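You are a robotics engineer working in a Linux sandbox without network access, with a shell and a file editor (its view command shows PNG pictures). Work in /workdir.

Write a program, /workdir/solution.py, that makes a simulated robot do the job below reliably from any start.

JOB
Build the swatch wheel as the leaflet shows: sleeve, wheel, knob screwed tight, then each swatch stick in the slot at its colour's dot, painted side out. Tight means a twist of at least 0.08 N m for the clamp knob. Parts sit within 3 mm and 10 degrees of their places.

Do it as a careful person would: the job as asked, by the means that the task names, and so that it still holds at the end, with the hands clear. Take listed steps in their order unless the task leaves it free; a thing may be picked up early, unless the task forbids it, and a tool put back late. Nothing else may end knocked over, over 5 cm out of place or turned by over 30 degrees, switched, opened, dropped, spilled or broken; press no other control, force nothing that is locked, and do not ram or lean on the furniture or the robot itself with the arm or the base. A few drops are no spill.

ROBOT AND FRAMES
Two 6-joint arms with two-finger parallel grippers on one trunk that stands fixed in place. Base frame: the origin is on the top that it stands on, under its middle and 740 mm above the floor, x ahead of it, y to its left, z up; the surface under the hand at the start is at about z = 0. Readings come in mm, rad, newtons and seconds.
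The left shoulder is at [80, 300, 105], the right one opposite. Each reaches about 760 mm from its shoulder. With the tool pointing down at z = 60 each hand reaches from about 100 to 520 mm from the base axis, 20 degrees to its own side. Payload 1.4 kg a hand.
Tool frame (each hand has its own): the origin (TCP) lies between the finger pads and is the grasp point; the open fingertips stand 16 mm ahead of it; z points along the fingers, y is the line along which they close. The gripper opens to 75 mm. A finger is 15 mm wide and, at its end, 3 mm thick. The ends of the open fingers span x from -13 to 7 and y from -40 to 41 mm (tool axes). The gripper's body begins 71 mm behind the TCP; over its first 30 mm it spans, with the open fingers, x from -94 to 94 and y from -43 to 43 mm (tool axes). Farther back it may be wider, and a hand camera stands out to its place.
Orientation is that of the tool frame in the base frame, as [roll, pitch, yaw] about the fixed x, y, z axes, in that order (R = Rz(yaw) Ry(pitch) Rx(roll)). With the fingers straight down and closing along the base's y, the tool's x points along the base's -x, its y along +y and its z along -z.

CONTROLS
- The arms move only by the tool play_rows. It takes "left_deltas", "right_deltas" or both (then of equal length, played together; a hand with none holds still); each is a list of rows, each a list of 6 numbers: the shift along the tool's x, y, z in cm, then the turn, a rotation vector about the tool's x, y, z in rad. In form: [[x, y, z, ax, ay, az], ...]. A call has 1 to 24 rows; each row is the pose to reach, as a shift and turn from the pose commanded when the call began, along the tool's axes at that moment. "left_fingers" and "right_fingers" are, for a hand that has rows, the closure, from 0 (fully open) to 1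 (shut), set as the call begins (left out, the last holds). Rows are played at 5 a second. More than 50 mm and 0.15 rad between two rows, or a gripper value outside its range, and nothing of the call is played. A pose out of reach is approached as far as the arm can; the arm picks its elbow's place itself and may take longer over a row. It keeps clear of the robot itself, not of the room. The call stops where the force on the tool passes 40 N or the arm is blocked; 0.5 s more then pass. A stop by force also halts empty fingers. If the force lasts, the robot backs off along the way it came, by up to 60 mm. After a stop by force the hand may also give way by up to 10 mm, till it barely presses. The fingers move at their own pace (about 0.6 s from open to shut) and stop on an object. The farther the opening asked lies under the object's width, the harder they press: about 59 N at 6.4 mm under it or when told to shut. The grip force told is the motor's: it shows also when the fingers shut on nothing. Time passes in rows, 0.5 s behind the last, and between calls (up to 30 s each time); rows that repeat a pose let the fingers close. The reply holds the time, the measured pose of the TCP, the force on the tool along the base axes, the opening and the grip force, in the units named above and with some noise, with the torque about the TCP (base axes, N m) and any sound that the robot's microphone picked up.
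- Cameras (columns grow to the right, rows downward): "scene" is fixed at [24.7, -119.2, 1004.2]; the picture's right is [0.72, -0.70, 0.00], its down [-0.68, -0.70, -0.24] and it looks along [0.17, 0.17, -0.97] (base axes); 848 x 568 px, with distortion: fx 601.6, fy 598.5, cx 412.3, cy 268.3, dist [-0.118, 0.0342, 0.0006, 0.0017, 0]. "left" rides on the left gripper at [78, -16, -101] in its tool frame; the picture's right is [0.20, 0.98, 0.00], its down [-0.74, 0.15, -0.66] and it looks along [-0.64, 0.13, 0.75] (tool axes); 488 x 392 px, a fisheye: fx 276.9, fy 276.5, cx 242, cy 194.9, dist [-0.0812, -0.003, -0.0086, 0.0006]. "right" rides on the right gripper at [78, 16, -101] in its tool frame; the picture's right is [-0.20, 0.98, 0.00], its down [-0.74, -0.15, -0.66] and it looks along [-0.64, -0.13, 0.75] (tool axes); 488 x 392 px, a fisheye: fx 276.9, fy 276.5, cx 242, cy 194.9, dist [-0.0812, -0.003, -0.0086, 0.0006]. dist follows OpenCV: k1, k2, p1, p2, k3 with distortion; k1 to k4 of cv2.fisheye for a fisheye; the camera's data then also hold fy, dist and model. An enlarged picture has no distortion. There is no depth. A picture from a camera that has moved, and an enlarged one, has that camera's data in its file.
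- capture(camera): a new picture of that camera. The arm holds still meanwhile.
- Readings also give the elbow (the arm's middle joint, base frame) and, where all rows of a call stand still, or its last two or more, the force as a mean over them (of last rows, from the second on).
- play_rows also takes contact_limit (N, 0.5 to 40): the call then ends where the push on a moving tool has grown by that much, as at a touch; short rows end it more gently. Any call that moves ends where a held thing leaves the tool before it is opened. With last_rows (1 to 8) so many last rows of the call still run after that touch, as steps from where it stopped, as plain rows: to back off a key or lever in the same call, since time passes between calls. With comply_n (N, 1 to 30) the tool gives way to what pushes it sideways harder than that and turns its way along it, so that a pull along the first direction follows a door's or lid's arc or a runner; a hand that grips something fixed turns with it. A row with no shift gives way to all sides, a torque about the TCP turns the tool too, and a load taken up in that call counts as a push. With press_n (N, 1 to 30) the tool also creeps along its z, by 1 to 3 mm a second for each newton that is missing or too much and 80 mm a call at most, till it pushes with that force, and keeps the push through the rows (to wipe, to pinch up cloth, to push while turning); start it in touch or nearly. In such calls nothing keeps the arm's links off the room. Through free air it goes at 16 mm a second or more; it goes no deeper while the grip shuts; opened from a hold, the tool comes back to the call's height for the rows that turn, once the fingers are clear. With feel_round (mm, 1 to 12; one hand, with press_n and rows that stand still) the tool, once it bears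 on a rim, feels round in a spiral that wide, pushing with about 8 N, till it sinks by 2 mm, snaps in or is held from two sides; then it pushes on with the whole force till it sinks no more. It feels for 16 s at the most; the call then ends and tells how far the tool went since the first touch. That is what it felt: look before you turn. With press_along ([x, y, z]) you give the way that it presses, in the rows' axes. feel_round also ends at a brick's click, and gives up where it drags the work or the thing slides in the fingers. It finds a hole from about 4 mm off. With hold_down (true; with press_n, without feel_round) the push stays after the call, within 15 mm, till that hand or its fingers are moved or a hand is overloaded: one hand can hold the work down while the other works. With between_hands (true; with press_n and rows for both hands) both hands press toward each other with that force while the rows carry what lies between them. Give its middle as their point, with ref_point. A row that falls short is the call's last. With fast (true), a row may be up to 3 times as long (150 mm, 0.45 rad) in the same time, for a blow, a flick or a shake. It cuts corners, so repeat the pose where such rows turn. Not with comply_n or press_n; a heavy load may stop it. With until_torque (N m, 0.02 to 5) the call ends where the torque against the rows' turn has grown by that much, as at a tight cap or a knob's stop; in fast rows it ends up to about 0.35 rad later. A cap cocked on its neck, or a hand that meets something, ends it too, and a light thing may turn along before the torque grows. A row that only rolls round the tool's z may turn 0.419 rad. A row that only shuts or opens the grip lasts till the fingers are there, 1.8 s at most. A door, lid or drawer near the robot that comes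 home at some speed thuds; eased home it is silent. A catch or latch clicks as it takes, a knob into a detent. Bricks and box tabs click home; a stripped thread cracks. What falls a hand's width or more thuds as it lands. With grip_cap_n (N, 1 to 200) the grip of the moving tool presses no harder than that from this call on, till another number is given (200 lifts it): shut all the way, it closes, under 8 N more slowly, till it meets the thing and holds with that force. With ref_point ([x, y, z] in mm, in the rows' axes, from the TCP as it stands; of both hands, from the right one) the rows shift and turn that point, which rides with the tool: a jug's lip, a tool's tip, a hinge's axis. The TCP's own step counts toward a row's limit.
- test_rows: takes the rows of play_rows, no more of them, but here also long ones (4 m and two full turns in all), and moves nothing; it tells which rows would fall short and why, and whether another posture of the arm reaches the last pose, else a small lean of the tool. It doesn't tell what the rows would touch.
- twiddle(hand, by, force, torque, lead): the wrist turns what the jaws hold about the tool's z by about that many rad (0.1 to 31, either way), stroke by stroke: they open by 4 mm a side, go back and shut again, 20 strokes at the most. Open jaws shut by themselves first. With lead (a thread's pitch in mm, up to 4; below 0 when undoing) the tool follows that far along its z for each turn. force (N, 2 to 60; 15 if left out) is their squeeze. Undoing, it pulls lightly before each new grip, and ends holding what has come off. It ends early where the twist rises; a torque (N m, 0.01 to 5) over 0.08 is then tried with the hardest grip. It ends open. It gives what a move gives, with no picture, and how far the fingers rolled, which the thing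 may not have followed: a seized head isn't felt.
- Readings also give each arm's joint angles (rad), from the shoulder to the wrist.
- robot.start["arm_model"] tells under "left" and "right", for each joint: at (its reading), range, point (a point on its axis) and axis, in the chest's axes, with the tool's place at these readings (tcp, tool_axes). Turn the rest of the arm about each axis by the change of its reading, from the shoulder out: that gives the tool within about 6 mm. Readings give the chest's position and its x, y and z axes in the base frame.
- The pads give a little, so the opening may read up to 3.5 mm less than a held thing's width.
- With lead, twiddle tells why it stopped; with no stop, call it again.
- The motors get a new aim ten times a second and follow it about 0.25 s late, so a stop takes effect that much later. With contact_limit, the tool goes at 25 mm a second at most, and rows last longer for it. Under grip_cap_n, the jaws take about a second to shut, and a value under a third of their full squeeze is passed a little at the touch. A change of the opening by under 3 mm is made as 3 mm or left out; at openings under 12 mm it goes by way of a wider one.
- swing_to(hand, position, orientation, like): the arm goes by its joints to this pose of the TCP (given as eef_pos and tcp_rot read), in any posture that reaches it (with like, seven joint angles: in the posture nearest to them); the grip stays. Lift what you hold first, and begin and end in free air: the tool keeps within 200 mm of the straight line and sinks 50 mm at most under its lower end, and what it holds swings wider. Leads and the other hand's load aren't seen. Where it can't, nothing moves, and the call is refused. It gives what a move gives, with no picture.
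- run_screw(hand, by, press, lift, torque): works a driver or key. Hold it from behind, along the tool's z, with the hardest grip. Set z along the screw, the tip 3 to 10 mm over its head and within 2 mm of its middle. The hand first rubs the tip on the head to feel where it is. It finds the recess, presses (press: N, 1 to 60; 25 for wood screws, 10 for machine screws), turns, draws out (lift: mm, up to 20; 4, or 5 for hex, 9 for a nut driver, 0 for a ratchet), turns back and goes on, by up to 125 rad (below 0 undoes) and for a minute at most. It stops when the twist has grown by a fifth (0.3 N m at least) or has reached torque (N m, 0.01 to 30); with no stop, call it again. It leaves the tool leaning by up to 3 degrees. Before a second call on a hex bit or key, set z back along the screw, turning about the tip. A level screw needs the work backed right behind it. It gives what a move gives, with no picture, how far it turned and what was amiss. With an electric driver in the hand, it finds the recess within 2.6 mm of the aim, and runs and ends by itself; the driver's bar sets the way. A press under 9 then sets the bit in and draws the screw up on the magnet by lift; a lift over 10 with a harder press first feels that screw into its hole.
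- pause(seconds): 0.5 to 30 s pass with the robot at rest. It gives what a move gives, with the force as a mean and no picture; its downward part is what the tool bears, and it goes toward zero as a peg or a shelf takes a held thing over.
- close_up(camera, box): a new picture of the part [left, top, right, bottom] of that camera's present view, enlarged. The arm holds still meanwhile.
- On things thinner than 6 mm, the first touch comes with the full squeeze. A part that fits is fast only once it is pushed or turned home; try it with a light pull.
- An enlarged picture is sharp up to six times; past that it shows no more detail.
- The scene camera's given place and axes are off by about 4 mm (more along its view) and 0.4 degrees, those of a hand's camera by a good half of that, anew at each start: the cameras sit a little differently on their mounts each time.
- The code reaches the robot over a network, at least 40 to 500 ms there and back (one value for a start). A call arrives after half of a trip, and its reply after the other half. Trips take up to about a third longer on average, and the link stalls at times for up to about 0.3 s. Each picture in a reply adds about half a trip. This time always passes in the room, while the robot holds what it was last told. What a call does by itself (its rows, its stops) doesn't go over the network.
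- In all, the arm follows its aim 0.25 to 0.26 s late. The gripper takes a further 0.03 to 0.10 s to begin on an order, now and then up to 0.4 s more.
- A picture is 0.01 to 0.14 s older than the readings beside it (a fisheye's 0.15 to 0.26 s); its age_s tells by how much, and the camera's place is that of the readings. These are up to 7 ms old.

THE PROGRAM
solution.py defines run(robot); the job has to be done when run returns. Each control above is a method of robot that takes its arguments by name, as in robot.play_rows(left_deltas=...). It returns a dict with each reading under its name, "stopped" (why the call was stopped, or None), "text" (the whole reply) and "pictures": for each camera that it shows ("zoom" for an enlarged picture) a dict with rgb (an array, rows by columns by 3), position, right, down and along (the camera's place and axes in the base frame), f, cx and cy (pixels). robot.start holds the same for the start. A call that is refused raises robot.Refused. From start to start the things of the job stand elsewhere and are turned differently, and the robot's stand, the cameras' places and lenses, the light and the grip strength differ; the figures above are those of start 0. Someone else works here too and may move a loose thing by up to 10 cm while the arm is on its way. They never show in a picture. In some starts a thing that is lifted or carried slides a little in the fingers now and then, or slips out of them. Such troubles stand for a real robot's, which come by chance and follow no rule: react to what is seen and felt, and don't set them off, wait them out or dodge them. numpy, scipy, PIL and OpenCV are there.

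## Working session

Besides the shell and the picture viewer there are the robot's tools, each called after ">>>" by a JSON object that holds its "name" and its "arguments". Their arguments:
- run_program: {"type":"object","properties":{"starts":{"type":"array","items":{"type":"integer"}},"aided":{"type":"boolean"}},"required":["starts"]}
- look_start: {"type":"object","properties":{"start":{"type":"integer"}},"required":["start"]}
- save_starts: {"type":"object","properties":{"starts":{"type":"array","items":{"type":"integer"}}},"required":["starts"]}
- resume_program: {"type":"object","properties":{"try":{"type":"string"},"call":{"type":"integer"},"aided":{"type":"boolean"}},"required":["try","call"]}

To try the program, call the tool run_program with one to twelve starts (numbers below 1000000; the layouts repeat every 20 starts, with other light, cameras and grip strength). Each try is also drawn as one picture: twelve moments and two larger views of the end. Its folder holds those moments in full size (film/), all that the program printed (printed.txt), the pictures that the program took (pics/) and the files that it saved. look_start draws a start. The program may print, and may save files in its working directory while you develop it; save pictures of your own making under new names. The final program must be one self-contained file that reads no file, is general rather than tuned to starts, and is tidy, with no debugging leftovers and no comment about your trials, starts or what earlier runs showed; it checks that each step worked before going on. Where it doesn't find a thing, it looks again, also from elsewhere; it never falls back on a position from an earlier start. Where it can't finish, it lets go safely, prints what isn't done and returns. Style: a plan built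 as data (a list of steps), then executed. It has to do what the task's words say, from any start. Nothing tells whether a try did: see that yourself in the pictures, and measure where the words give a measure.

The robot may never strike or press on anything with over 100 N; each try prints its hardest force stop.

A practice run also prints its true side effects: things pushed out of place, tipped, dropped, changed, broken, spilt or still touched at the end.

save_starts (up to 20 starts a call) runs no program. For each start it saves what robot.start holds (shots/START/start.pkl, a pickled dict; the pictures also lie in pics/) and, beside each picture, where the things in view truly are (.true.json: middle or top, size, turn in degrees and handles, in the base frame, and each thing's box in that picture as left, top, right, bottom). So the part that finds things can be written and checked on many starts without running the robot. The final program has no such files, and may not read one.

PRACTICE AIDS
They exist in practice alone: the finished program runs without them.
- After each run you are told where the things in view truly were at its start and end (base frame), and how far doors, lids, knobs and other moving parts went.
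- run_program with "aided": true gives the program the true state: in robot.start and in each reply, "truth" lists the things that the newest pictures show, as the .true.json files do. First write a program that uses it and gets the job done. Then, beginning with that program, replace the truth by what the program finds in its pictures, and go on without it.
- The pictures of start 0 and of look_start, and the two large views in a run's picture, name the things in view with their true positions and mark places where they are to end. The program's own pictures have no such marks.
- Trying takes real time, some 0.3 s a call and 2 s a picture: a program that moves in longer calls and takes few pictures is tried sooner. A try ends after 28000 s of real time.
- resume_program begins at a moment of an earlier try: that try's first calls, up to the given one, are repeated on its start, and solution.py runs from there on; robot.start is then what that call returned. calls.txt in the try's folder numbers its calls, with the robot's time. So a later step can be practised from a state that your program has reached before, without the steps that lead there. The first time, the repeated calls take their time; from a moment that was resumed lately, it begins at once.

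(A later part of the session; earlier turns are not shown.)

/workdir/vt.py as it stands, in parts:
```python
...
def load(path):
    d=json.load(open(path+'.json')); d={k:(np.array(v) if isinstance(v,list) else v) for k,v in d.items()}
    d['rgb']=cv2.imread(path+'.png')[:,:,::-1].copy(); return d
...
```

View /workdir/view/a.png

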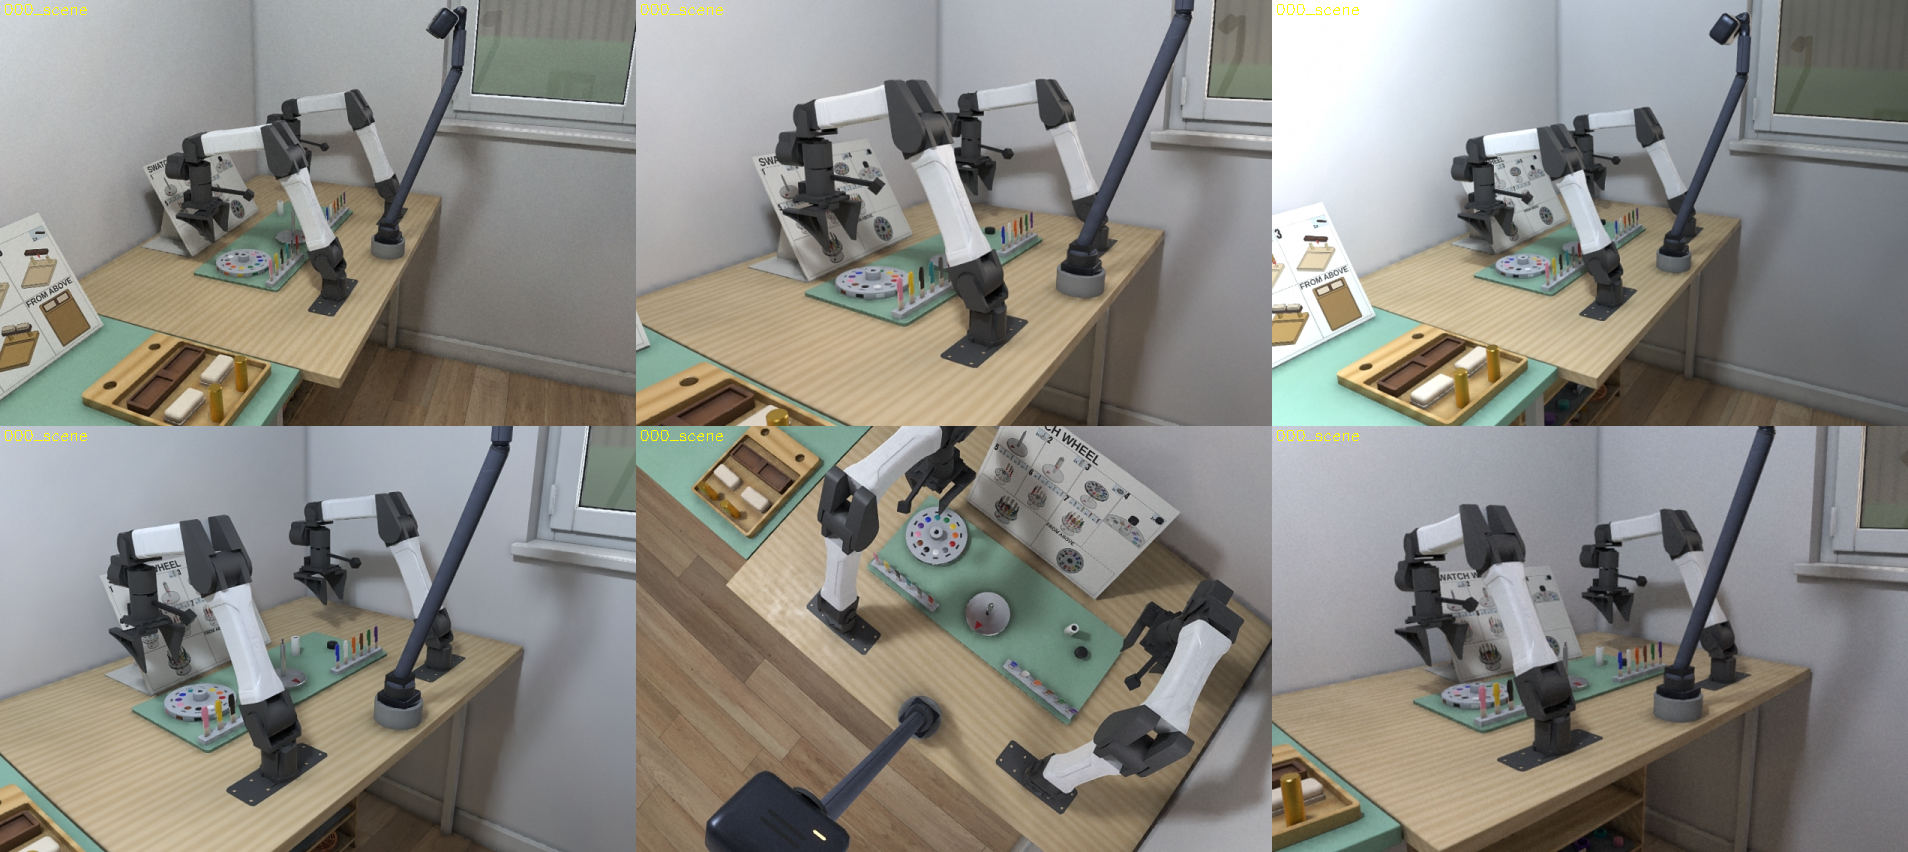

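```bash
cd /workdir; cat > src/a_geometry.py <<'EOF'
"""Builds the swatch wheel: sleeve, wheel, knob screwed tight, then the twelve swatch sticks.

The hand cameras fit models of the parts to the edges in their pictures. One Kalman filter turns
these fits into the places of the parts and into the errors of both arms and cameras. Lengths are
in mm, angles in rad, poses are 4 x 4 matrices, and a twist is a shift followed by a turn.
"""
from collections import namedtuple

import cv2
import numpy as np
from numpy.linalg import inv, norm
from scipy.optimize import linear_sum_assignment
from scipy.spatial import ConvexHull
from scipy.spatial.transform import Rotation

DEG = np.pi / 180
X, Y, Z = np.eye(3)


class Setback(Exception):
    """A step has not worked."""


# ---------------------------------------------------------------------------------------- geometry

def unit(v):
    return v / (norm(v, axis=-1, keepdims=True) + 1e-12)


def shift(x=0.0, y=0.0, z=0.0):
    offset = np.stack(np.broadcast_arrays(x, y, z), -1)
    pose = np.zeros(offset.shape[:-1] + (4, 4)) + np.eye(4)
    pose[..., :3, 3] = offset
    return pose


def spin(axis, angle):
    """The turn about the x (0), y (1) or z (2) axis."""
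    i, j = (axis + 1) % 3, (axis + 2) % 3
    pose = np.zeros(np.shape(angle) + (4, 4)) + np.eye(4)
    pose[..., i, i] = pose[..., j, j] = np.cos(angle)
    pose[..., j, i] = np.sin(angle)
    pose[..., i, j] = -np.sin(angle)
    return pose


def frame(position, rotation):
    pose = shift(*np.moveaxis(np.asarray(position, float), -1, 0))
    pose[..., :3, :3] = rotation.as_matrix()
    return pose


def twist(x):
    return frame(x[..., :3], Rotation.from_rotvec(x[..., 3:]))


def untwist(pose):
    return np.concatenate([pose[..., :3, 3], Rotation.from_matrix(pose[..., :3, :3]).as_rotvec()], -1)


def adjoint(pose):
    turn = pose[:3, :3]
    return np.block([[turn, np.cross(pose[:3, 3], turn.T).T], [np.zeros((3, 3)), turn]])


def apply(pose, points):
    """The points (n x 3) carried by one pose or by each of many."""
    return points @ np.swapaxes(pose[..., :3, :3], -1, -2) + pose[..., None, :3, 3]


def seen_from(pose, point):
    """One point in the frame of a pose or of each of many."""
    return np.einsum("...ji,...j->...i", pose[..., :3, :3], point - pose[..., :3, 3])


def grid(*axes):
    return [a.ravel() for a in np.meshgrid(*axes, indexing="ij")]


def pointing(yaw, tilt):
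    """The tool with its fingers down, leaning by tilt toward its camera, then turned by yaw."""
    return spin(2, yaw) @ spin(1, np.pi - tilt)


def tilt_of(pose):
    return np.arccos(np.clip(pose[..., 2, 2], -1, 1))


def spread(mm, degrees):
    """Six standard deviations, from one or three each for the shift and the turn."""
    return np.r_[np.ones(3) * mm, np.ones(3) * degrees * DEG]

EOF
cat > src/b_shapes.py <<'EOF'

# ------------------------------------------------------------------------------------------ shapes
# An edge sample has six rows: point, tangent, outward direction, the normals of the two faces that
# meet there, and the colour inside. It shows where just one of the two faces is turned to the eye.

def edge_samples(a, b, outward, normal_a, normal_b, colour, step):
    count = max(1, round(norm(b - a) / step))
    return [[a + (k + 0.5) / count * (b - a), unit(b - a), outward, normal_a, normal_b, colour]
            for k in range(count)]


def mark(corners, normal, colour, step=4.0):
    """The edge samples of a flat convex patch of colour."""
    corners = np.asarray(corners, float)
    return np.array([sample for a, b in zip(corners, np.roll(corners, -1, 0)) for sample in edge_samples(
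        a, b, (a + b) / 2 - corners.mean(0), normal, np.zeros(3), colour, step)])


def circle(radius, z, count=32, x=0.0, y=0.0):
    a = np.arange(count) * 2 * np.pi / count
    radius *= 1 + np.pi ** 2 / 2 / count ** 2
    return np.c_[x + radius * np.cos(a), y + radius * np.sin(a), np.full(count, z)]


def block(x, y, z):
    return np.stack(grid(x, y, z), 1).astype(float)


def rod(radius, bottom, top, count=32, x=0.0, y=0.0):
    return np.vstack([circle(radius, z, count, x, y) for z in (bottom, top)])


class Solid:
    """The convex hull of some corners. Without a colour, its outline is not looked for."""

    def __init__(self, corners, colour=None, step=4.0):
        hull = ConvexHull(corners)
        self.corners = hull.points[hull.vertices]
        self.planes = np.unique(hull.equations.round(4), axis=0)
        self.centre = (self.corners.min(0) + self.corners.max(0)) / 2
        self.radius = norm(self.corners - self.centre, axis=1).max()
        samples = []
        for face, others in enumerate(hull.neighbors):
            for k, other in enumerate(others):
                n, m = hull.equations[[face, other], :3]
                if other > face and n @ m < 0.9999:
                    a, b = hull.points[np.delete(hull.simplices[face], k)]
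                    samples += edge_samples(a, b, n + m, n, m, colour or (0, 0, 0), step)
        samples = np.array(samples)
        self.points = np.vstack([self.corners, samples[:, 0]])
        self.edges = samples if colour else samples[:0]

    def heights(self, points):
        return points @ self.planes[:, :3].T + self.planes[:, 3]

    def hides(self, eye, points):
        """Which of the points lie behind this solid."""
        rays = points - eye
        along = np.clip((self.centre - eye) @ rays.T / (rays ** 2).sum(1), 0, 1)
        hidden = norm(eye + along[:, None] * rays - self.centre, axis=1) < self.radius
        if hidden.any():
            a, b = self.heights(eye) + 0.25, self.heights(points[hidden]) + 0.25
            cut = a / (a - b + 1e-9)
            enter = np.where(a > 0, np.where(b < 0, cut, 2), 0).max(1)
            hidden[hidden] = enter < np.where((a <= 0) & (b > 0), cut, 1).min(1)
        return hidden


class Shape:
    """Convex solids and the marks on them, with points spread over them for clearance tests."""

    def __init__(self, solids, marks=(), spacing=6.0):
        self.solids = solids
        self.edges = np.vstack([s.edges for s in solids] + list(marks))
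        for solid in solids:
            self.edges = self.edges[solid.heights(self.edges[:, 0] + 0.3 * unit(self.edges[:, 2])
                                                  + 0.2 * self.edges[:, 3]).max(1) > -0.05]
        points = np.vstack([s.points for s in solids] + [m[:, 0] for m in marks])
        self.points = points[np.unique(np.round(points / spacing), axis=0, return_index=True)[1]]
        self.centre = (points.min(0) + points.max(0)) / 2
        self.radius = norm(points - self.centre, axis=1).max()
        self.height = points[:, 2].max()


PAINTS = {
    "red": (165, 35, 42), "orange": (205, 90, 35), "yellow": (205, 165, 35), "green": (42, 112, 60),
    "teal": (42, 122, 132), "blue": (38, 52, 175), "purple": (88, 42, 128), "pink": (220, 125, 160),
    "brown": (112, 62, 42), "black": (40, 38, 40), "white": (212, 205, 205), "grey": (100, 100, 108)}
PLASTIC, STEEL, FELT, BEIGE = (166, 166, 174), (150, 150, 155), (112, 150, 126), (190, 170, 145)
SHADE, RUBBER = (70, 70, 74), (48, 48, 48)

BOARD_TOP, BOARD_SIZE = 8.0, np.array([260.0, 630.0])
FOOT_TOP, POST_TOP, SLEEVE_HEIGHT, DISC_TOP, HUB_TOP = 8.0, 109.0, 50.0, 14.0, 33.0
RACK_TOP, SLOT_FLOOR = 12.0, 2.0
RACK_SLOTS = shift(0, 34.0 * (np.arange(6) - 2.5))
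WHEEL_SPOKES = spin(2, np.pi + np.arange(12) * 30 * DEG)
WHEEL_SLOTS = WHEEL_SPOKES @ shift(62.0, 0, SLOT_FLOOR)


def board_shape():
    corners = block(*(np.outer(BOARD_SIZE / 2 - 8, [-1, 1])), [0])
    return Shape([Solid(np.vstack([rod(8, -BOARD_TOP, 0, 12, x, y) for x, y, _ in corners]), FELT, 10)],
                 spacing=1000)


def foot_shape():
    arrow = mark([(-53, 0, FOOT_TOP), (-32, 9, FOOT_TOP), (-32, -9, FOOT_TOP)], Z, PAINTS["red"], 2)
    post = rod(6, FOOT_TOP, 93, 24)
    post[:, 0] = np.minimum(post[:, 0], 4.5)
    return Shape([Solid(rod(55, 0, FOOT_TOP, 72), STEEL, 8), Solid(post, STEEL),
                  Solid(rod(3, 93, POST_TOP, 16), STEEL, 3)], [arrow], 8)


def rack_shape():
    return Shape([Solid(block((-12, 12), (-100, 100), (0, RACK_TOP)), PLASTIC, 3)], spacing=12)


def wheel_shape():
    dots = [mark(apply(spoke, circle(8, DISC_TOP + 0.3, 20, 47)), Z, paint)
            for spoke, paint in zip(WHEEL_SPOKES, PAINTS.values())]
    return Shape([Solid(rod(78, 0, DISC_TOP, 60), None, 14), Solid(rod(16, DISC_TOP, HUB_TOP), None, 8)], dots, 10)


def sleeve_shape():
    return Shape([Solid(rod(10, 0, SLEEVE_HEIGHT), (185, 185, 185))],
                 [mark(circle(6.4, z, 16), side * Z, SHADE) for z, side in ((SLEEVE_HEIGHT, 1), (0, -1))])


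def knob_shape():
    return Shape([Solid(rod(14.2, 0, 18, 36), (35, 35, 38), 3)])


def stick_shape(paint):
    """The origin is at the tip, z runs to the head, and x leaves the painted side."""
    profile = [(47.5, 6.5), (50, 8), (62, 8), (70, 6.5), (74, 5)]
    outline = np.array([(0, side * half, z) for z, half in profile for side in (-1, 1)])
    dome = block([2.6], (-3, 3), (53, 66))
    stripe = [(1.5, -5.5, 28), (1.5, 5.5, 28), (1.5, 5.5, 47.5), (1.5, -5.5, 47.5)]
    return Shape([Solid(block((-1.5, 1.5), (-5.5, 5.5), (0, 47.5)), BEIGE, 1.5),
                  Solid(np.vstack([outline - 1.5 * X, outline]), BEIGE, 2.5),
                  Solid(np.vstack([outline, dome]), paint, 2.5)], [mark(stripe, X, paint, 2.5)], 5)


def finger_shape(side):
    """The origin is in the plane of the pad, with the tool's axes."""
    def section(z, back, thickness):
        return np.vstack([block([6.5], (0, side * thickness), [z]), block([back], (0, side * 2.5), [z])])
    return Shape([Solid(np.vstack([section(16, -5, 2.5), section(-14, -37, 6)]), RUBBER, 2),
                  Solid(np.vstack([section(-14, -37, 7), section(-48, -92, 23), section(-60, -95, 20)]))],
                 spacing=20)


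def palm_shape(side):
    lens = block((72, 99), (-17 * side - 14, -17 * side + 14), (-124, -96))
    return Shape([Solid(block((-97, 10), (-43, 43), (-85, -58)), None, 20),
                  Solid(rod(33, -200, -85, 12, -44), None, 25),
                  Solid(np.vstack([lens, block([-15], (-8, 8), (-160, -140))]), None, 25)], spacing=20)

EOF
cat > src/c_belief.py <<'EOF'

# ------------------------------------------------------------------------------------------ belief

class Belief:
    """A Kalman filter over a tree of frames, with six unknowns for each."""

    def __init__(self):
        self.nodes, self.covariance = [], np.zeros((0, 0))

    def add(self, node):
        self.nodes.append(node)
        self.covariance = np.pad(self.covariance, (0, 6))
        return slice(len(self.covariance) - 6, len(self.covariance))

    def fade(self, node, keep, deviations):
        """Keeps a part of what is known of a node, and adds fresh doubt."""
        self.covariance[node.slot] *= keep
        self.covariance[:, node.slot] *= keep
        self.covariance[node.slot, node.slot] += np.diag(deviations ** 2)

    def correct(self, jacobian, before, step, after):
        """Takes in that a relative pose has moved by step, its covariance going from before to after."""
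        gain = self.covariance @ jacobian.T @ inv(before)
        self.covariance -= gain @ (before - after) @ gain.T
        self.covariance = (self.covariance + self.covariance.T) / 2
        for node in self.nodes:
            node.nudge(gain[node.slot] @ step)


class Node:
    """A frame whose pose in its parent's frame (or else the base frame) is being estimated."""

    def __init__(self, belief, parent=None, local=None, deviations=None):
        self.belief, self.slot = belief, belief.add(self)
        self.parent, self.local = parent, local
        if deviations is not None:
            belief.fade(self, 0, deviations)

    def seat(self, parent, local, deviations):
        self.parent, self.local = parent, local
        self.belief.fade(self, 0, deviations)

    @property
    def pose(self):
        return self.parent.pose @ self.local if self.parent else self.local

    def jacobian(self):
        """How the unknowns move this frame, as twists in the base frame."""
        jacobian = self.parent.jacobian() if self.parent else np.zeros((6, len(self.belief.covariance)))
        jacobian[:, self.slot] = self.columns()
        return jacobian

    def columns(self):
        return adjoint(self.pose)

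    def nudge(self, step):
        if self.local is not None:
            self.local = self.local @ twist(step)


class Body(Node):
    """A frame with a shape. Its local pose is None while its place is unknown."""

    def __init__(self, belief, name, shape, *seat):
        super().__init__(belief, *seat)
        self.name, self.shape = name, shape

    @property
    def known(self):
        return self.local is not None

    @property
    def points(self):
        return apply(self.pose, self.shape.points)


class Chain(Node):
    """The six joints of an arm. Its unknowns are the errors of their readings."""

    AXES = (2, 1, 1, 1, 0, 2)
    FLEX = np.array([0, 0.03, 0.11, 0.2, 0.55, 0]) * DEG  # rad per N m
    MASSES = np.array([1.4, 1.0, 0.85, 0.7])  # upper arm, forearm, wrist, gripper

    def __init__(self, belief, model, chest):
        real = [0, 1, 3, 4, 5, 6]
        points, axes = np.array(model["point"])[real] + chest, np.array(model["axis"])[real]
        tool = frame(model["tcp"] + chest, Rotation.from_matrix(np.transpose(model["tool_axes"])))
        wrist = points[5] + axes[5] * (axes[5] @ (points[4] - points[5]))
        root = shift(*points[0, :2], points[1, 2])
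        self.offset = norm(points[1, :2] - points[0, :2])
        self.lengths = norm(np.diff([*points[1:4], wrist], axis=0), axis=1)
        self.flange = shift(*-seen_from(tool, wrist))
        self.angles, self.errors = self.inverse(inv(root) @ tool), np.zeros(6)
        signs = np.sign((self.screws(self.angles)[1] * axes).sum(1))
        travel = np.array(model["range"])[real] - np.array(model["at"])[real, None]
        self.limits = np.sort(self.angles[:, None] + signs[:, None] * travel, axis=1)
        self.root = root
        super().__init__(belief, Node(belief, None, root, spread(3, 0.7)), self.forward(self.angles),
                         np.array([0.7, 0.7, 0.7, 2.2, 1.0, 2.2]) * DEG)

    def links(self, angles):
        steps = [np.eye(4), shift(self.offset), *shift(0, 0, self.lengths), np.eye(4)]
        pose, poses = np.eye(4), []
        for k, step in enumerate(steps):
            pose = pose @ step @ spin(self.AXES[k], angles[..., k])
            poses.append(pose)
        return poses

    def forward(self, angles):
        return self.links(angles)[-1] @ self.flange

    def inverse(self, pose):
        """The joint angles with the elbow up; they are not a number where the pose is out of reach."""
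        wrist = pose @ inv(self.flange)
        x, y, z = np.moveaxis(wrist[..., :3, 3], -1, 0)
        heading = np.arctan2(y, x)
        local = spin(2, -heading) @ wrist
        pitch = np.arctan2(local[..., 0, 2], local[..., 2, 2]) % (2 * np.pi)
        sway = -np.arcsin(np.clip(local[..., 1, 2], -1, 1))
        roll = np.arctan2(local[..., 1, 0], local[..., 1, 1])
        upper, fore, hand = self.lengths
        r, h = np.hypot(x, y) - self.offset - hand * np.sin(pitch), z - hand * np.cos(pitch)
        cosine = (r * r + h * h - upper ** 2 - fore ** 2) / (2 * upper * fore)
        elbow = np.arccos(np.where(np.abs(cosine) < 1, cosine, np.nan))
        shoulder = np.arctan2(r, h) - np.arctan2(fore * np.sin(elbow), upper + fore * np.cos(elbow))
        return np.stack([heading, shoulder, elbow, pitch - shoulder - elbow, sway, roll], -1)

    def screws(self, angles):
        links = self.links(angles)
        return (np.stack([link[..., :3, 3] for link in links], -2),
                np.stack([link[..., :3, axis] for link, axis in zip(links, self.AXES)], -2), links[-1])

    def sag(self, angles):
        """How far the links bend under their own weight, as joint angles."""
        points, axes, last = self.screws(angles)
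        centres = [points[..., 1:3, :].mean(-2), points[..., 2:4, :].mean(-2), points[..., 4, :],
                   (last @ self.flange @ shift(0, 0, -110))[..., :3, 3]]
        torque = 0
        for mass, centre, joints in zip(self.MASSES, centres, (2, 3, 4, 6)):
            moment = (np.cross(centre[..., None, :] - points, -9.81e-3 * mass * Z) * axes).sum(-1)
            torque = torque + moment * (np.arange(6) < joints)
        return self.FLEX * torque

    def bent(self, angles):
        return angles + self.errors + self.sag(angles)

    def margin(self, angles):
        room = np.minimum(angles - self.limits[:, 0], self.limits[:, 1] - angles)
        return np.nan_to_num(room.min(-1), nan=-1.0)

    def columns(self):
        points, axes, _ = self.screws(self.bent(self.angles))
        return adjoint(self.parent.pose) @ np.c_[np.cross(points, axes), axes].T

    def nudge(self, step):
        self.errors = self.errors + step
        self.local = self.forward(self.bent(self.angles))

EOF
cat > src/d_vision.py <<'EOF'

# ------------------------------------------------------------------------------------------ vision

TONE = np.array([[1 / 3, 1.4, -0.7], [1 / 3, -1.4, -0.7], [1 / 3, 0, 1.4]])  # brightness and two hues
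FIT_ERROR = np.diag(spread(0.08, 0.05) ** 2)


def tone(rgb):
    return np.log(np.asarray(rgb, float) + 15) @ TONE


def contrast(change, outside, colour):
    """The strength of a change of tone, counted in full where it leads away from the colour."""
    away = tone(outside) - tone(colour)
    away[..., 0] -= np.clip(away[..., 0], -0.25, 0.25)
    return 0.75 * np.maximum((change * unit(away)).sum(-1), 0) + 0.25 * norm(change, axis=-1)


def showing(edges, eye):
    """Which edge samples show to one eye or to each of many."""
    a, b = (eye @ edges[:, k].T > (edges[:, k] * edges[:, 0]).sum(1) for k in (3, 4))
    return a != b


def hidden(eye, points, bodies):
    result = np.zeros(len(points), bool)
    for body in bodies:
        back = inv(body.pose)
        start, ends = apply(back, eye[None])[0], apply(back, points)
        for solid in body.shape.solids:
            result |= solid.hides(start, ends)
    return result


class Lens:
    """The projection of a picture, from points in its camera's frame."""

    def __init__(self, picture):
        self.size = np.array(picture["rgb"].shape[1::-1])
        self.focal = np.array([picture["f"], picture.get("fy", picture["f"])])
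        self.middle = np.array([picture["cx"], picture["cy"]])
        self.fisheye = picture["dist"] if picture.get("model") == "fisheye" else None

    def pixels(self, points):
        across, depth = points[..., :2], points[..., 2:]
        if self.fisheye is None:
            return across / np.maximum(depth, 1e-3) * self.focal + self.middle
        radius = norm(across, axis=-1, keepdims=True) + 1e-9
        angle = np.minimum(np.arctan2(radius, depth), 1.4)
        bend = np.polyval([*self.fisheye[::-1], 1], angle * angle)
        return across * (angle * bend / radius) * self.focal + self.middle

    def inside(self, pixels, border=3):
        framed = ((pixels > border) & (pixels < self.size - 1 - border)).all(-1)
        if self.fisheye is None:
            return framed
        return framed & (norm(pixels - self.middle, axis=-1) < self.size[0] / 2 - border)


class View(Lens):
    """A picture from a camera, with the bodies that may hide each other in it."""

    def __init__(self, picture, camera, bodies, cast):
        super().__init__(picture)
        self.rgb = (picture["rgb"] / cast).astype(np.float32)
        self.camera, self.bodies, self.blurred = camera, bodies, {}

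    def colours(self, pixels, blur=1.0):
        blur = round(blur * 4) / 4
        if blur not in self.blurred:
            self.blurred[blur] = cv2.GaussianBlur(self.rgb, (0, 0), blur)
        places = np.clip(pixels, -9, 9999).reshape(-1, 2).astype(np.float32)
        rows = np.pad(places, ((0, 1000 - len(places) % 1000), (0, 0))).reshape(-1, 1000, 2)
        values = cv2.remap(self.blurred[blur], rows, None, cv2.INTER_LINEAR, borderMode=cv2.BORDER_REPLICATE)
        return values.reshape(-1, 3)[:len(places)].reshape(pixels.shape[:-1] + (3,))

    def visible(self, body, pose):
        """The edge samples in sight of a body that has this pose in the camera's frame."""
        eye = inv(pose)[:3, 3]
        edges = body.shape.edges[showing(body.shape.edges, eye)]
        edges = edges[self.inside(self.pixels(apply(pose, edges[:, 0])))]
        for solid in body.shape.solids:
            edges = edges[~solid.hides(eye, edges[:, 0])]
        others = [other for other in self.bodies if other is not body and other.known]
        return edges[~hidden(self.camera.pose[:3, 3], apply(self.camera.pose @ pose, edges[:, 0]), others)]

    def normals(self, points, tangents, outward):
        """The pixels of edge points, and the outward normals of the edges there."""
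        pixels = self.pixels(points)
        ahead = unit(self.pixels(points + 0.1 * tangents) - pixels)
        side = np.sign((np.cross(points, tangents) * outward).sum(-1, keepdims=True))
        return pixels, side * ahead[..., ::-1] * (-1, 1)

    def score(self, poses, edges, gap):
        """How well the edges, at each of many poses, part their colour from another one (0 to 1)."""
        scores = []
        for batch in np.array_split(poses, 1 + len(poses) * len(edges) // 300000):
            shown = showing(edges, seen_from(batch, np.zeros(3)))
            i, k = np.nonzero(shown)
            turned = edges[k, :3] @ np.swapaxes(batch[i, :3, :3], 1, 2)
            pixels, normals = self.normals(turned[:, 0] + batch[i, :3, 3], turned[:, 1], turned[:, 2])
            inner, outer = (self.colours(pixels + s * gap * normals, max(1, gap / 3)) for s in (-1, 1))
            strength = contrast(tone(outer) - tone(inner), outer, edges[k, 5])
            likeness = 1 / (1 + (((tone(inner) - tone(edges[k, 5])) / (0.9, 0.4, 0.4)) ** 2).sum(1))
            merit = strength / (strength + 0.15) * likeness * self.inside(pixels)
            scores.append(np.bincount(i, merit, len(batch)) / (shown.sum(1) + 1))
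        return np.concatenate(scores)

    def trace(self, pose, edges, span):
        """Looks across each edge for up to span pixels. Gives the places found, normals and weights."""
        pixels, normals = self.normals(apply(pose, edges[:, 0]), *(edges[:, k] @ pose[:3, :3].T for k in (1, 2)))
        step = max(0.5, span / 8)
        offsets = np.arange(-int(span / step) - 2, int(span / step) + 3) * step
        lines = pixels[:, None] + offsets[:, None] * normals[:, None]
        aside = (normals[:, ::-1] * (-1.5, 1.5))[:, None]
        blur = max(0.75, step)
        colours = sum(self.colours(lines + s * aside, blur) for s in (-1, 0, 1)) / 3
        change = (colours[:, 2:] - colours[:, :-2]) / (colours.mean(1, keepdims=True) + 15) @ TONE
        outside = self.colours(lines[:, 1:-1] + 2 * blur * normals[:, None], blur)
        strength = contrast(change, outside, edges[:, None, 5])[:, 1:-1]
        size = norm(change, axis=-1)
        strength *= (size[:, 1:-1] >= size[:, :-2]) & (size[:, 1:-1] > size[:, 2:])
        rows, best = np.arange(len(edges)), np.argmax(strength * np.exp(-(offsets[2:-2] / span) ** 2), 1)
        a, b, c = (size[rows, best + k] for k in range(3))
        found = offsets[best + 2] + step * np.clip((a - c) / np.minimum(2 * (a - 2 * b + c), -1e-6), -0.5, 0.5)
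        return pixels + found[:, None] * normals, normals, np.clip(strength[rows, best] / 0.04, 0, 1) ** 2

    def slopes(self, pose, edges, normals):
        """How many pixels each edge moves outward with each part of a twist of the body."""
        steps = spread(0.01, 0.01)
        moved = self.pixels(apply(pose @ twist(np.diag(steps)), edges[:, 0]))
        return ((moved - self.pixels(apply(pose, edges[:, 0]))) * normals).sum(-1).T / steps

    def fit(self, body, guess, prior):
        """Fits a body's pose. Gives the twist from the guess, its covariance and the share of edges found."""
        edges, offset = self.visible(body, guess), np.zeros(6)
        if len(edges) < 12:
            return offset, prior, 0.0
        root, random = np.linalg.cholesky(prior), np.random.default_rng(0)
        doubt = np.percentile(norm(self.slopes(guess, edges, self.trace(guess, edges, 2)[1]) @ root, axis=1), 80)
        width = 1.2
        while doubt * width > 2.5:
            tries = offset + width * random.normal(size=(1200, 6)) @ root.T
            tries[0] = offset
            scores = self.score(guess @ twist(tries), edges[::1 + len(edges) // 90],
                                np.clip(doubt * width / 3, 1.5, 7))
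            offset = tries[np.argmax(scores - 0.004 * ((tries @ inv(root).T) ** 2).sum(1))]
            width /= 2.5
        stiffness = np.pad(inv(prior), (0, 1))
        stiffness[6, 6] = 1 / 0.5 ** 2
        state = np.r_[offset, 0.0]  # the seventh unknown lets the whole outline swell
        for span in (np.clip(3 * doubt, 3, 6), 3, 2):
            edges = self.visible(body, guess @ twist(state[:6]))
            if len(edges) < 12:
                return np.zeros(6), prior, 0.0
            found, normals, weights = self.trace(guess @ twist(state[:6]), edges, span)
            slopes = np.c_[self.slopes(guess @ twist(state[:6]), edges, normals), np.ones(len(edges))]
            for reach in span * np.array([0.7, 0.5, 0.4]):
                pixels = self.pixels(apply(guess @ twist(state[:6]), edges[:, 0]))
                misses = ((pixels - found) * normals).sum(1) + state[6]
                trust = weights / (1 + (misses / reach) ** 2) ** 2
                trust *= min(1, 60 / (trust.sum() + 1e-9)) / 0.6 ** 2
                information = slopes.T @ (slopes * trust[:, None]) + stiffness
                state -= np.linalg.solve(information, slopes.T @ (trust * misses) + stiffness @ state)
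        return state[:6], inv(information)[:6, :6], np.mean(weights * (np.abs(misses) < 1.2))

    def observe(self, body, least=0.4):
        """Looks for a body near its believed place and, if it is there, corrects the belief."""
        belief = body.belief
        jacobian = adjoint(inv(body.pose)) @ (body.jacobian() - self.camera.jacobian())
        prior = jacobian @ belief.covariance @ jacobian.T + FIT_ERROR
        step, posterior, share = self.fit(body, inv(self.camera.pose) @ body.pose, prior)
        found = share >= least and step @ inv(prior) @ step < 40
        if found:
            belief.correct(jacobian, prior, step, posterior)
        return found

    def search(self, body, places, coarseness):
        """The best of many places for a body, and its score. They lie about coarseness mm apart."""
        poses = inv(self.camera.pose) @ places
        centres = apply(poses, body.shape.centre[None])[:, 0]
        order = np.nonzero(self.inside(self.pixels(centres), -100 * (body.shape.radius > 200)))[0]
        if not len(order):
            return None, 0.0
        gap = np.clip(0.7 * coarseness * self.focal[0] / np.median(norm(centres[order], axis=1)), 1.5, 7)
        edges = np.random.default_rng(0).permutation(body.shape.edges)
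        while True:
            count = max(12, 2000000 // len(order))
            scores = self.score(poses[order], edges[:count], gap)
            if count >= len(edges):
                return places[order[np.argmax(scores)]], scores.max()
            order = order[np.argsort(-scores)[:len(order) // 12]]

EOF
cat > t1.py <<'EOF'
import pickle,time,sys
for f in 'a_geometry b_shapes c_belief d_vision'.split(): exec(open(f'src/{f}.py').read())
np.set_printoptions(precision=2,suppress=True,linewidth=200)
st=pickle.load(open('shots/5/start.pkl','rb'))
B=Belief()
for h in ('left','right'):
    c=Chain(B,st['arm_model'][h],np.array(st['chest position']))
    print(c.offset,c.lengths,c.flange[:3,3],c.angles,np.degrees(c.limits).T)
    T=frame(st[h+'_eef_pos'],Rotation.from_euler('xyz',st[h+'_tcp_rot']))
    a=c.inverse(inv(c.root)@T); print(a-c.angles, np.abs(c.root@c.forward(a)-T).max())
    a=np.random.uniform(*c.limits.T,size=(5,6))*0.3+0.7*c.angles; print(np.abs(c.inverse(c.forward(a))-a).max(),np.degrees(c.sag(c.angles)))
t=time.time()
for n,s in dict(board=board_shape(),foot=foot_shape(),rack=rack_shape(),wheel=wheel_shape(),sleeve=sleeve_shape(),knob=knob_shape(),stick=stick_shape((1,2,3)),finger=finger_shape(1),palm=palm_shape(1)).items(): print(n,len(s.edges),len(s.points),[len(x.planes) for x in s.solids],round(time.time()-t,2))
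p=st['pictures']['left']; print({k:v for k,v in p.items() if k!='rgb'})
EOF
python3 t1.py
```

```text
20.00099997500125 [264.04 252.31  74.01] [ 43.96   0.03 166.32] [-0.01  0.43  1.09  1.62  0.01 -0.01] [[-173.01  -88.03  -11.72  -74.24  -88.   -118.  ]
 [ 147.99  117.97  161.28  101.76   88.    118.  ]]
[-0. -0.  0. -0. -0. -0.] 5.684341886080802e-14
8.881784197001252e-16 [ 0.    0.25  0.52 -0.06 -0.    0.  ]
20.00099997500125 [264.04 252.27  74.06] [ 44.01   0.04 166.23] [ 0.01  0.44  1.04  1.67 -0.01  0.01] [[-148.01  -88.    -11.75  -74.24  -88.   -118.  ]
 [ 172.99  118.    161.25  101.76   88.    118.  ]]
[ 0.  0. -0.  0.  0.  0.] 5.684341886080802e-14
5.551115123125783e-16 [ 0.    0.25  0.52 -0.07  0.   -0.  ]
board 380 1 [18] 0.24
foot 806 217 [74, 23, 18] 0.24
rack 316 72 [6] 0.24
wheel 240 204 [62, 34] 0.24
sleeve 480 152 [34] 0.24
knob 288 64 [38] 0.24
stick 321 48 [6, 12, 12] 0.24
finger 138 29 [7, 10] 0.24
palm 0 133 [6, 14, 10] 0.24
{'position': array([320.1, 280. , 218.3]), 'right': array([-0.21,  0.98, -0.  ]), 'down': array([0.74, 0.16, 0.65]), 'along': array([ 0.64,  0.13, -0.76]), 'f': 276.9, 'cx': 242.0, 'cy': 194.9, 'fy': 276.5, 'dist': array([-0.08, -0.  , -0.01,  0.  ]), 'model': 'fisheye', 'age_s': 0.253}
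```

```bash
cd /workdir; ls runs/003_start5 runs/006_start5; cat an1.py; cat > t2.py <<'EOF'
import pickle,time,sys
for f in 'a_geometry b_shapes c_belief'.split(): exec(open(f'src/{f}.py').read())
np.set_printoptions(precision=1,suppress=True,linewidth=200)
st=pickle.load(open('shots/5/start.pkl','rb'))
c=Chain(Belief(),st['arm_model']['left'],np.array(st['chest position']))
L=pickle.load(open('runs/006_start5/log.pkl','rb'))
sent=None;pa=None
for n,(name,k,r,last) in enumerate(L[:45]):
    if name=='swing_to' and k['hand']=='left': sent=frame(k['position'],Rotation.from_euler('xyz',k['orientation']))
    elif name=='play_rows' and 'left_deltas' in k: sent=sent@twist(np.array(k['left_deltas'][-1])*[10,10,10,1,1,1])
    if sent is None or 'clock' not in r: continue
    T=frame(r['left_eef_pos'],Rotation.from_euler('xyz',r['left_tcp_rot']))
    a=c.inverse(inv(c.root)@T); s=c.inverse(inv(c.root)@sent)
    if pa is not None: print(name[:5],len(k.get('left_deltas',[])),'dcmd',(s-ps)*1e3,'moved',(a-pa)*1e3,'lag',(s-a)*1e3)
    pa=a;ps=s
EOF
python3 t2.py
```

```text
runs/003_start5:
calls.txt
film
film.png
log.pkl
pics
printed.txt
solution.py

runs/006_start5:
calls.txt
data.pkl
film
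film.png
out.txt
pics
printed.txt
solution.py
import pickle,glob,numpy as np
np.set_printoptions(precision=1,suppress=True,linewidth=200)
for d in sorted(glob.glob('runs/006_*')):
    D=pickle.load(open(d+'/data.pkl','rb'))
    for h in ('left','right'):
        T=[r for r in D if r[0]==h and r[1]=='tri']
        lag=np.array([r[2]-r[3] for r in T])*1000
        if h=='left':
            for j in range(6): print(' j',j+1,' '.join(f'{v:.0f}' for v in lag[:,j]))
        for tag in dict.fromkeys(r[1] for r in D):
            if tag=='tri': continue
            T=[r for r in D if r[0]==h and r[1]==tag]
            e=np.array([r[6]+r[7]@r[5].T@[0,0,-65]-r[4]-[0,0,-65] for r in T]); lag=np.array([r[2]-r[3] for r in T])*1000
            print(d[-7:],h,tag.ljust(8),'tip err',e.mean(0),'sd',e.std(0),' lag',lag.mean(0),'sd',lag.std(0))Traceback (most recent call last):
  File "/workdir/t2.py", line 6, in <module>
    L=pickle.load(open('runs/006_start5/log.pkl','rb'))
                  ~~~~^^^^^^^^^^^^^^^^^^^^^^^^^^^^^^^^
FileNotFoundError: [Errno 2] No such file or directory: 'runs/006_start5/log.pkl'
```

```bash
cd /workdir; python3 an1.py | cut -c1-330; sed -i 's/006_start5/003_start5/; s/L\[:45\]/L[:34]/' t2.py; python3 t2.py; sed -n '/^def run/,$p' runs/006_start5/solution.py | head -50
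```

```text
 j 1 5 4 -0 4 5 6 -1 4 1 1 -1 1 -1 -0 -6 -8 -6 -5 -6 -4 -5 -8 -8 -4 -1 -2 1 3 3 5 5 8
 j 2 -8 -4 -2 1 4 5 3 4 1 -0 -5 -7 -9 -12 -9 -11 -7 -10 -11 -7 -9 -12 -11 -8 -5 -2 0 3 6 9 6 9
 j 3 14 8 7 4 -1 -1 -4 -8 -5 -2 3 5 7 13 10 12 6 8 9 6 8 10 11 8 5 1 -2 -4 -7 -10 -9 -12
 j 4 -8 -3 -2 1 4 4 4 8 5 2 -4 -1 -4 -9 -9 -13 -6 -6 -8 -6 -9 -12 -15 -12 -9 -4 -2 1 4 7 4 7
 j 5 -1 2 1 5 8 11 1 6 3 -0 -3 -3 -6 -4 -10 -12 -8 -9 -11 -4 -6 -9 -8 -5 -2 -2 3 7 5 7 7 10
 j 6 -6 -5 -2 2 4 7 0 4 1 -1 -2 -1 -2 1 -4 -6 -9 -5 -7 -5 -6 -9 -6 -9 -6 -5 0 3 5 7 4 7
_start5 left D4       tip err [ 0.3 -0.5  1.1] sd [0.6 0.6 1.1]  lag [ 2.  -3.1  7.2 -4.9  5.3  2.4] sd [1.9 1.9 3.4 2.2 1.4 2.4]
_start5 left D4+4     tip err [-0.  -0.7  0.3] sd [0.3 0.6 0.9]  lag [ 1.  -6.7  8.5 -6.9  4.8  1.4] sd [2.4 2.  2.6 1.9 1.3 2.1]
_start5 left D4s      tip err [0.2 0.4 1.5] sd [0.7 0.6 1.8]  lag [  3.3  -6.5  13.  -11.3   3.8   4.9] sd [1.3 3.1 6.3 3.7 1.  1.6]
_start5 left D4s+4    tip err [-0.   0.4  0.4] sd [0.5 0.3 0.8]  lag [ 3.  -7.   9.3 -8.8  3.6  3.9] sd [1.1 1.  2.7 0.9 1.4 1.3]
_start5 left D10s     tip err [0.5 0.7 1.4] sd [0.4 0.3 0.7]  lag [ 3.9 -4.9 10.6 -8.6  3.3  5.4] sd [1.4 2.8 1.7 1.9 1.5 1.5]
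_start5 left D10s+4   tip err [-0.   0.5 -0. ] sd [0.3 0.1 0.3]  lag [ 3.1 -5.3  6.  -6.1  3.8  5.1] sd [0.1 2.3 1.3 1.4 0.5 0.2]
_start5 left dith1    tip err [-1.  -0.3 -1.6] sd [0.4 0.6 0.6]  lag [-2.7 -2.6 -2.7 -0.3 -2.  -2.6] sd [2.2 2.3 2.1 2.  1.  2. ]
_start5 left dith1+4  tip err [-0.3 -0.1  2.3] sd [0.8 0.1 0.9]  lag [ -0.3  -3.2  12.7 -11.9   0.1  -1.3] sd [1.6 1.9 3.4 3.6 1.4 1.9]
_start5 left dith2    tip err [-0.3 -0.1 -0.6] sd [1.  0.4 0.5]  lag [-0.6 -1.4 -0.7 -0.2 -0.3 -0.5] sd [0.5 3.  3.8 0.6 1.1 1.6]
_start5 left dith2+4  tip err [-0.3 -0.1  1.5] sd [0.3 0.5 0.3]  lag [-1.5 -0.9  7.2 -7.  -1.3 -0.4] sd [2.1 0.9 2.3 1.9 1.3 2.1]
_start5 left rest     tip err [-0.5 -0.8  1.1] sd [0. 0. 0.]  lag [-2.9 -0.7  5.3 -5.3 -0.2 -1.3] sd [0.  0.4 0.5 0.5 0.1 0.5]
_start5 right D4       tip err [0.7 0.  1.6] sd [0.7 0.6 1.6]  lag [ 3.   0.8  3.9 -2.4  5.7  5.2] sd [1.8 3.7 5.2 3.1 1.1 1.8]
_start5 right D4+4     tip err [ 0.6 -0.   0.3] sd [0.8 0.7 1.2]  lag [ 3.1 -2.9  3.9 -2.7  5.6  5.1] sd [1.7 3.1 7.3 4.6 0.7 0.4]
_start5 right D4s      tip err [-0.6  0.8  2.5] sd [0.4 0.5 1.7]  lag [-2.  -0.2  9.9 -9.4  0.4 -1. ] sd [1.5 2.  4.  1.8 1.7 1.3]
_start5 right D4s+4    tip err [-1.   0.4  0.4] sd [0.6 0.6 0.9]  lag [-1.7 -2.8  6.2 -8.4  0.8  1.2] sd [1.5 1.6 3.5 1.  1.2 1.5]
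_start5 right D10s     tip err [-0.1  0.8  1.7] sd [0.4 0.6 1.1]  lag [-2.2 -3.5 10.9 -8.9 -0.1 -0.3] sd [1.1 2.3 1.4 1.7 1.2 1.3]
_start5 right D10s+4   tip err [-0.3  0.8  0.5] sd [0.3 0.2 0.7]  lag [-2.2 -5.1  8.9 -7.9 -0.2 -0.4] sd [0.2 2.7 0.5 1.1 0.6 0.6]
_start5 right dith1    tip err [-0.6  0.2 -2. ] sd [0.7 0.4 1.3]  lag [-1.9 -5.  -0.5 -0.9 -1.6 -0.4] sd [0.8 2.9 4.2 2.1 1.3 2.5]
_start5 right dith1+4  tip err [-0.   0.5  0.5] sd [0.3 0.6 1. ]  lag [-2.2 -6.7 11.  -9.4 -1.3  0.2] sd [1.5 2.7 0.7 2.  0.6 1.9]
_start5 right dith2    tip err [-0.7  0.3 -0.1] sd [0.5 0.3 0.5]  lag [-2.1  0.6 -0.7 -0.9 -1.7 -1.1] sd [1.5 1.1 2.6 3.  1.5 2.3]
_start5 right dith2+4  tip err [-0.   0.4  1.6] sd [0.2 0.5 0.6]  lag [-1.5 -1.   7.6 -6.1 -1.4 -1.9] sd [1.3 1.7 2.5 2.5 0.8 1.1]
_start5 right rest     tip err [-0.2  0.9  2. ] sd [0.  0.  0.1]  lag [-1.8  1.   6.1 -4.7  0.6 -1.5] sd [0.1 0.3 0.7 0.5 0.2 0.5]
 j 1 4 3 5 0 3 6 6 8 6 3 1 -2 -3 -5 -7 -8 -9 -8 -10 -3 -5 -2 -3 -6 -3 0 0 2 5 3 4 -1
 j 2 -5 -1 1 1 4 7 7 5 1 -2 -5 -8 -9 -9 -7 -10 -13 -13 -10 -6 -8 -12 -10 -13 -8 -4 -0 3 6 7 8 7
 j 3 9 4 1 2 -1 -4 -9 -9 -2 1 4 7 9 10 10 13 16 13 12 4 5 8 9 14 8 5 -0 -3 -6 -8 -10 -12
 j 4 -3 3 4 0 3 6 10 6 -0 2 -1 -4 -4 -5 -7 -10 -13 -11 -12 -5 -7 -11 -12 -14 -8 -5 -0 3 6 -1 3 6
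 j 5 -4 -1 3 2 5 8 6 10 7 5 2 -1 -3 -5 -5 -7 -9 -8 -14 -3 -5 -4 -8 -7 -3 -0 2 4 8 6 9 3
 j 6 -4 -1 2 2 5 8 4 8 4 2 -1 -4 -7 -10 -7 -8 -9 -5 -10 -3 -4 -2 -6 -2 1 4 5 5 6 7 9 1
_start8 left D4       tip err [-0.  -0.4  2.3] sd [0.5 0.5 0.7]  lag [ 0.  -0.6  9.2 -7.7  2.   1.1] sd [1.6 1.5 2.  1.  1.1 2.6]
_start8 left D4+4     tip err [ 0.3 -1.   2.1] sd [0.4 0.3 0.6]  lag [-1.6 -3.7 11.7 -8.3  1.7  0.4] sd [1.1 2.  1.9 1.  0.7 0.9]
_start8 left D4s      tip err [0.8 0.7 1.6] sd [0.6 0.5 0.9]  lag [ 3.5 -5.3 11.5 -8.3  2.   4. ] sd [1.9 1.7 2.7 3.2 1.5 2.1]
_start8 left D4s+4    tip err [ 0.2  0.7 -0.1] sd [0.2 0.4 0.8]  lag [ 2.6 -8.1  8.5 -7.8  1.   2.4] sd [0.2 0.1 3.4 3.4 1.9 0.6]
_start8 left D10s     tip err [0.5 0.3 0.8] sd [0.4 0.8 0.9]  lag [ 1.9 -5.8  9.2 -6.9  1.5  3.5] sd [1.9 2.2 2.6 1.9 1.4 2.1]
_start8 left D10s+4   tip err [ 0.1  0.2 -0.1] sd [0.7 0.9 0.8]  lag [ 0.9 -6.6  7.1 -6.2  1.3  3.1] sd [2.  0.5 2.8 1.  1.2 1.8]
_start8 left dith1    tip err [-1.2  0.2 -1.5] sd [0.3 0.4 0.6]  lag [-1.4 -1.1 -3.6 -0.8 -1.2 -0.1] sd [1.8 1.9 2.8 2.3 1.7 2.2]
_start8 left dith1+4  tip err [ 0.7 -0.4  1.8] sd [0.5 0.2 0.8]  lag [-0.8 -2.9  9.8 -6.1 -0.4 -0.2] sd [1.  1.2 3.8 2.9 1.6 1.9]
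_start8 left dith2    tip err [-0.5  0.  -0.9] sd [0.8 0.5 0.6]  lag [-1.  -0.3 -2.7  0.8 -0.7  0.4] sd [1.6 3.  3.3 1.9 2.4 2.5]
_start8 left dith2+4  tip err [-0.5 -0.4  2.1] sd [0.7 0.5 1.1]  lag [ -2.6  -2.8  11.4 -11.   -1.8  -1.5] sd [0.5 3.7 0.7 2.1 1.6 0.9]
_start8 left rest     tip err [-1.3 -0.1  3.2] sd [0. 0. 0.]  lag [ -1.8   1.6  11.4 -13.9  -0.7  -1.5] sd [0.3 0.5 0.5 0.6 0.6 0.3]
_start8 right D4       tip err [-0.7  0.9  2.7] sd [0.5 0.4 1.7]  lag [ -0.7  -0.2  10.4 -10.4   3.6  -0.2] sd [1.5 3.4 3.6 2.2 1.4 1.9]
_start8 right D4+4     tip err [-0.8  0.6  0.9] sd [0.4 0.7 1.4]  lag [  0.1  -4.3   9.4 -10.5   4.1   0.6] sd [2.1 3.8 4.  3.4 0.6 1.1]
_start8 right D4s      tip err [-1.6  0.6  2.1] sd [0.6 0.8 0.7]  lag [ -3.5  -0.4  10.  -12.3  -2.5  -4.6] sd [1.7 1.3 3.2 1.8 1.2 2.2]
_start8 right D4s+4    tip err [-1.   0.7  0.9] sd [0.2 0.8 0.5]  lag [-3.9 -3.4  9.1 -9.7 -3.1 -4. ] sd [1.4 1.7 2.1 1.7 1.1 2.3]
_start8 right D10s     tip err [-0.6  0.4  1. ] sd [0.7 0.3 1. ]  lag [-3.3 -3.5  9.3 -9.1 -4.  -3.4] sd [0.9 2.  3.8 2.1 1.3 1.3]
_start8 right D10s+4   tip err [-0.9  0.5 -0.1] sd [0.3 0.4 0.5]  lag [-4.  -4.3  6.5 -7.2 -4.2 -3.5] sd [0.4 2.3 0.8 1.  1.2 0.8]
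_start8 right dith1    tip err [-0.6  0.  -1.6] sd [0.4 0.4 0.9]  lag [-1.3 -3.  -1.5 -0.4 -1.5 -1. ] sd [1.  2.1 2.9 2.8 1.7 2.9]
_start8 right dith1+4  tip err [-0.1  0.1  1.5] sd [0.2 0.4 1.5]  lag [-1.4 -3.5 10.9 -9.7 -1.9 -0.7] sd [0.6 2.2 6.2 5.7 2.4 2.7]
_start8 right dith2    tip err [-0.6  0.3 -1.4] sd [0.5 0.3 0.4]  lag [-1.7 -1.2 -3.2  1.8 -1.2 -1.8] sd [1.2 1.4 2.3 3.4 1.5 1.6]
_start8 right dith2+4  tip err [-0.2  0.2  1. ] sd [0.  0.3 1.1]  lag [-0.8 -2.1  6.8 -6.3 -0.5 -1.8] sd [1.1 1.1 3.6 2.5 1.4 2.2]
_start8 right rest     tip err [-0.5 -0.4 -0.7] sd [0. 0. 0.]  lag [ 0.  -4.1  3.7 -5.6 -0.8  1. ] sd [0.1 0.2 0.4 0.2 0.  0.1]
def run(robot):
    x=X(robot); rng=np.random.default_rng(1); data=[]
    for h,p,yaw,t in (('left',[350,200,170],-30,25),('right',[400,-150,170],60,35)):
        k=Kin(robot.start,h)
        x.swing(h,p,yaw,t); 
        q=k.at.copy(); base=k.pt[0]; az=np.arctan2(p[1]-base[1],p[0]-base[0]); q[0]=az*k.ax[0][2]
        q0,ok=k.ik(np.array(p,float),ori(yaw,t),q)
        cmd=[np.array(p,float),ori(yaw,t)]
        def play(poses,tag,**kw):
            rows=[np.r_[cmd[1].T@(P-cmd[0])/10,Rot.from_matrix(cmd[1].T@R).as_rotvec()].tolist() for P,R in poses]
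            r=x.call('play_rows',**{h+'_deltas':rows},**kw); cmd[:]=poses[-1]
            pm=np.array(r[h+'_eef_pos']); Rm=Rot.from_euler('xyz',r[h+'_tcp_rot']).as_matrix()
            data.append((h,tag,k.ik(*cmd,q0)[0],k.ik(pm,Rm,q0)[0],cmd[0].copy(),cmd[1].copy(),pm,Rm,r[h+'_contact_force']))
        P0,R0=cmd
        # all joints, triangle
        for s in [1,2,3,4,5,6,7,8,7,6,5,4,3,2,1,0,-1,-2,-3,-4,-5,-6,-7,-8,-7,-6,-5,-4,-3,-2,-1,0]:
            play([k.fk(q0+0.003*s*np.array([1,1,-1,1,1,1]))],'tri')
        side=np.cross([0,0,1],[np.cos(az),np.sin(az),0])
        for tag,n,lat in (('D4',4,0),('D4s',4,4),('D10s',10,4)):
            for i in range(6):
                d=np.r_[rng.uniform(-1.5,1.5,2),0]
                up=[(P0+d+[0,0,16]+lat*side,R0)]*2
                play(up+[(P0+d+[0,0,16*(1-j/n)]+lat*side*max(0,1-2*j/n),R0) for j in range(1,n+1)],tag)
                if i%2: play([(P0+d+[0,0,-2*j],R0) for j in (1,2)],tag+'+4')
        for tag,per in (('dith1',1),('dith2',2)):
            for i in range(6):
                d=np.r_[rng.uniform(-1.5,1.5,2),0]; qq=k.ik(P0+d,R0,q0)[0]; N=8*per
                play([k.fk(qq+(-1)**(j//per)*(1-(j//per)/8)*np.array([.01,.02,-.02,.012,.01,.01])) for j in range(N)]+[k.fk(qq)],tag)
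                if i%2: play([(P0+d+[0,0,-2*j],R0) for j in (1,2)],tag+'+4')
        for i in range(3): play([tuple(cmd)]*5,'rest')
    pickle.dump(data,open('data.pkl','wb'))Traceback (most recent call last):
  File "/workdir/t2.py", line 8, in <module>
    for n,(name,k,r,last) in enumerate(L[:34]):
          ^^^^^^^^^^^^^^^
ValueError: not enough values to unpack (expected 4, got 3)
```

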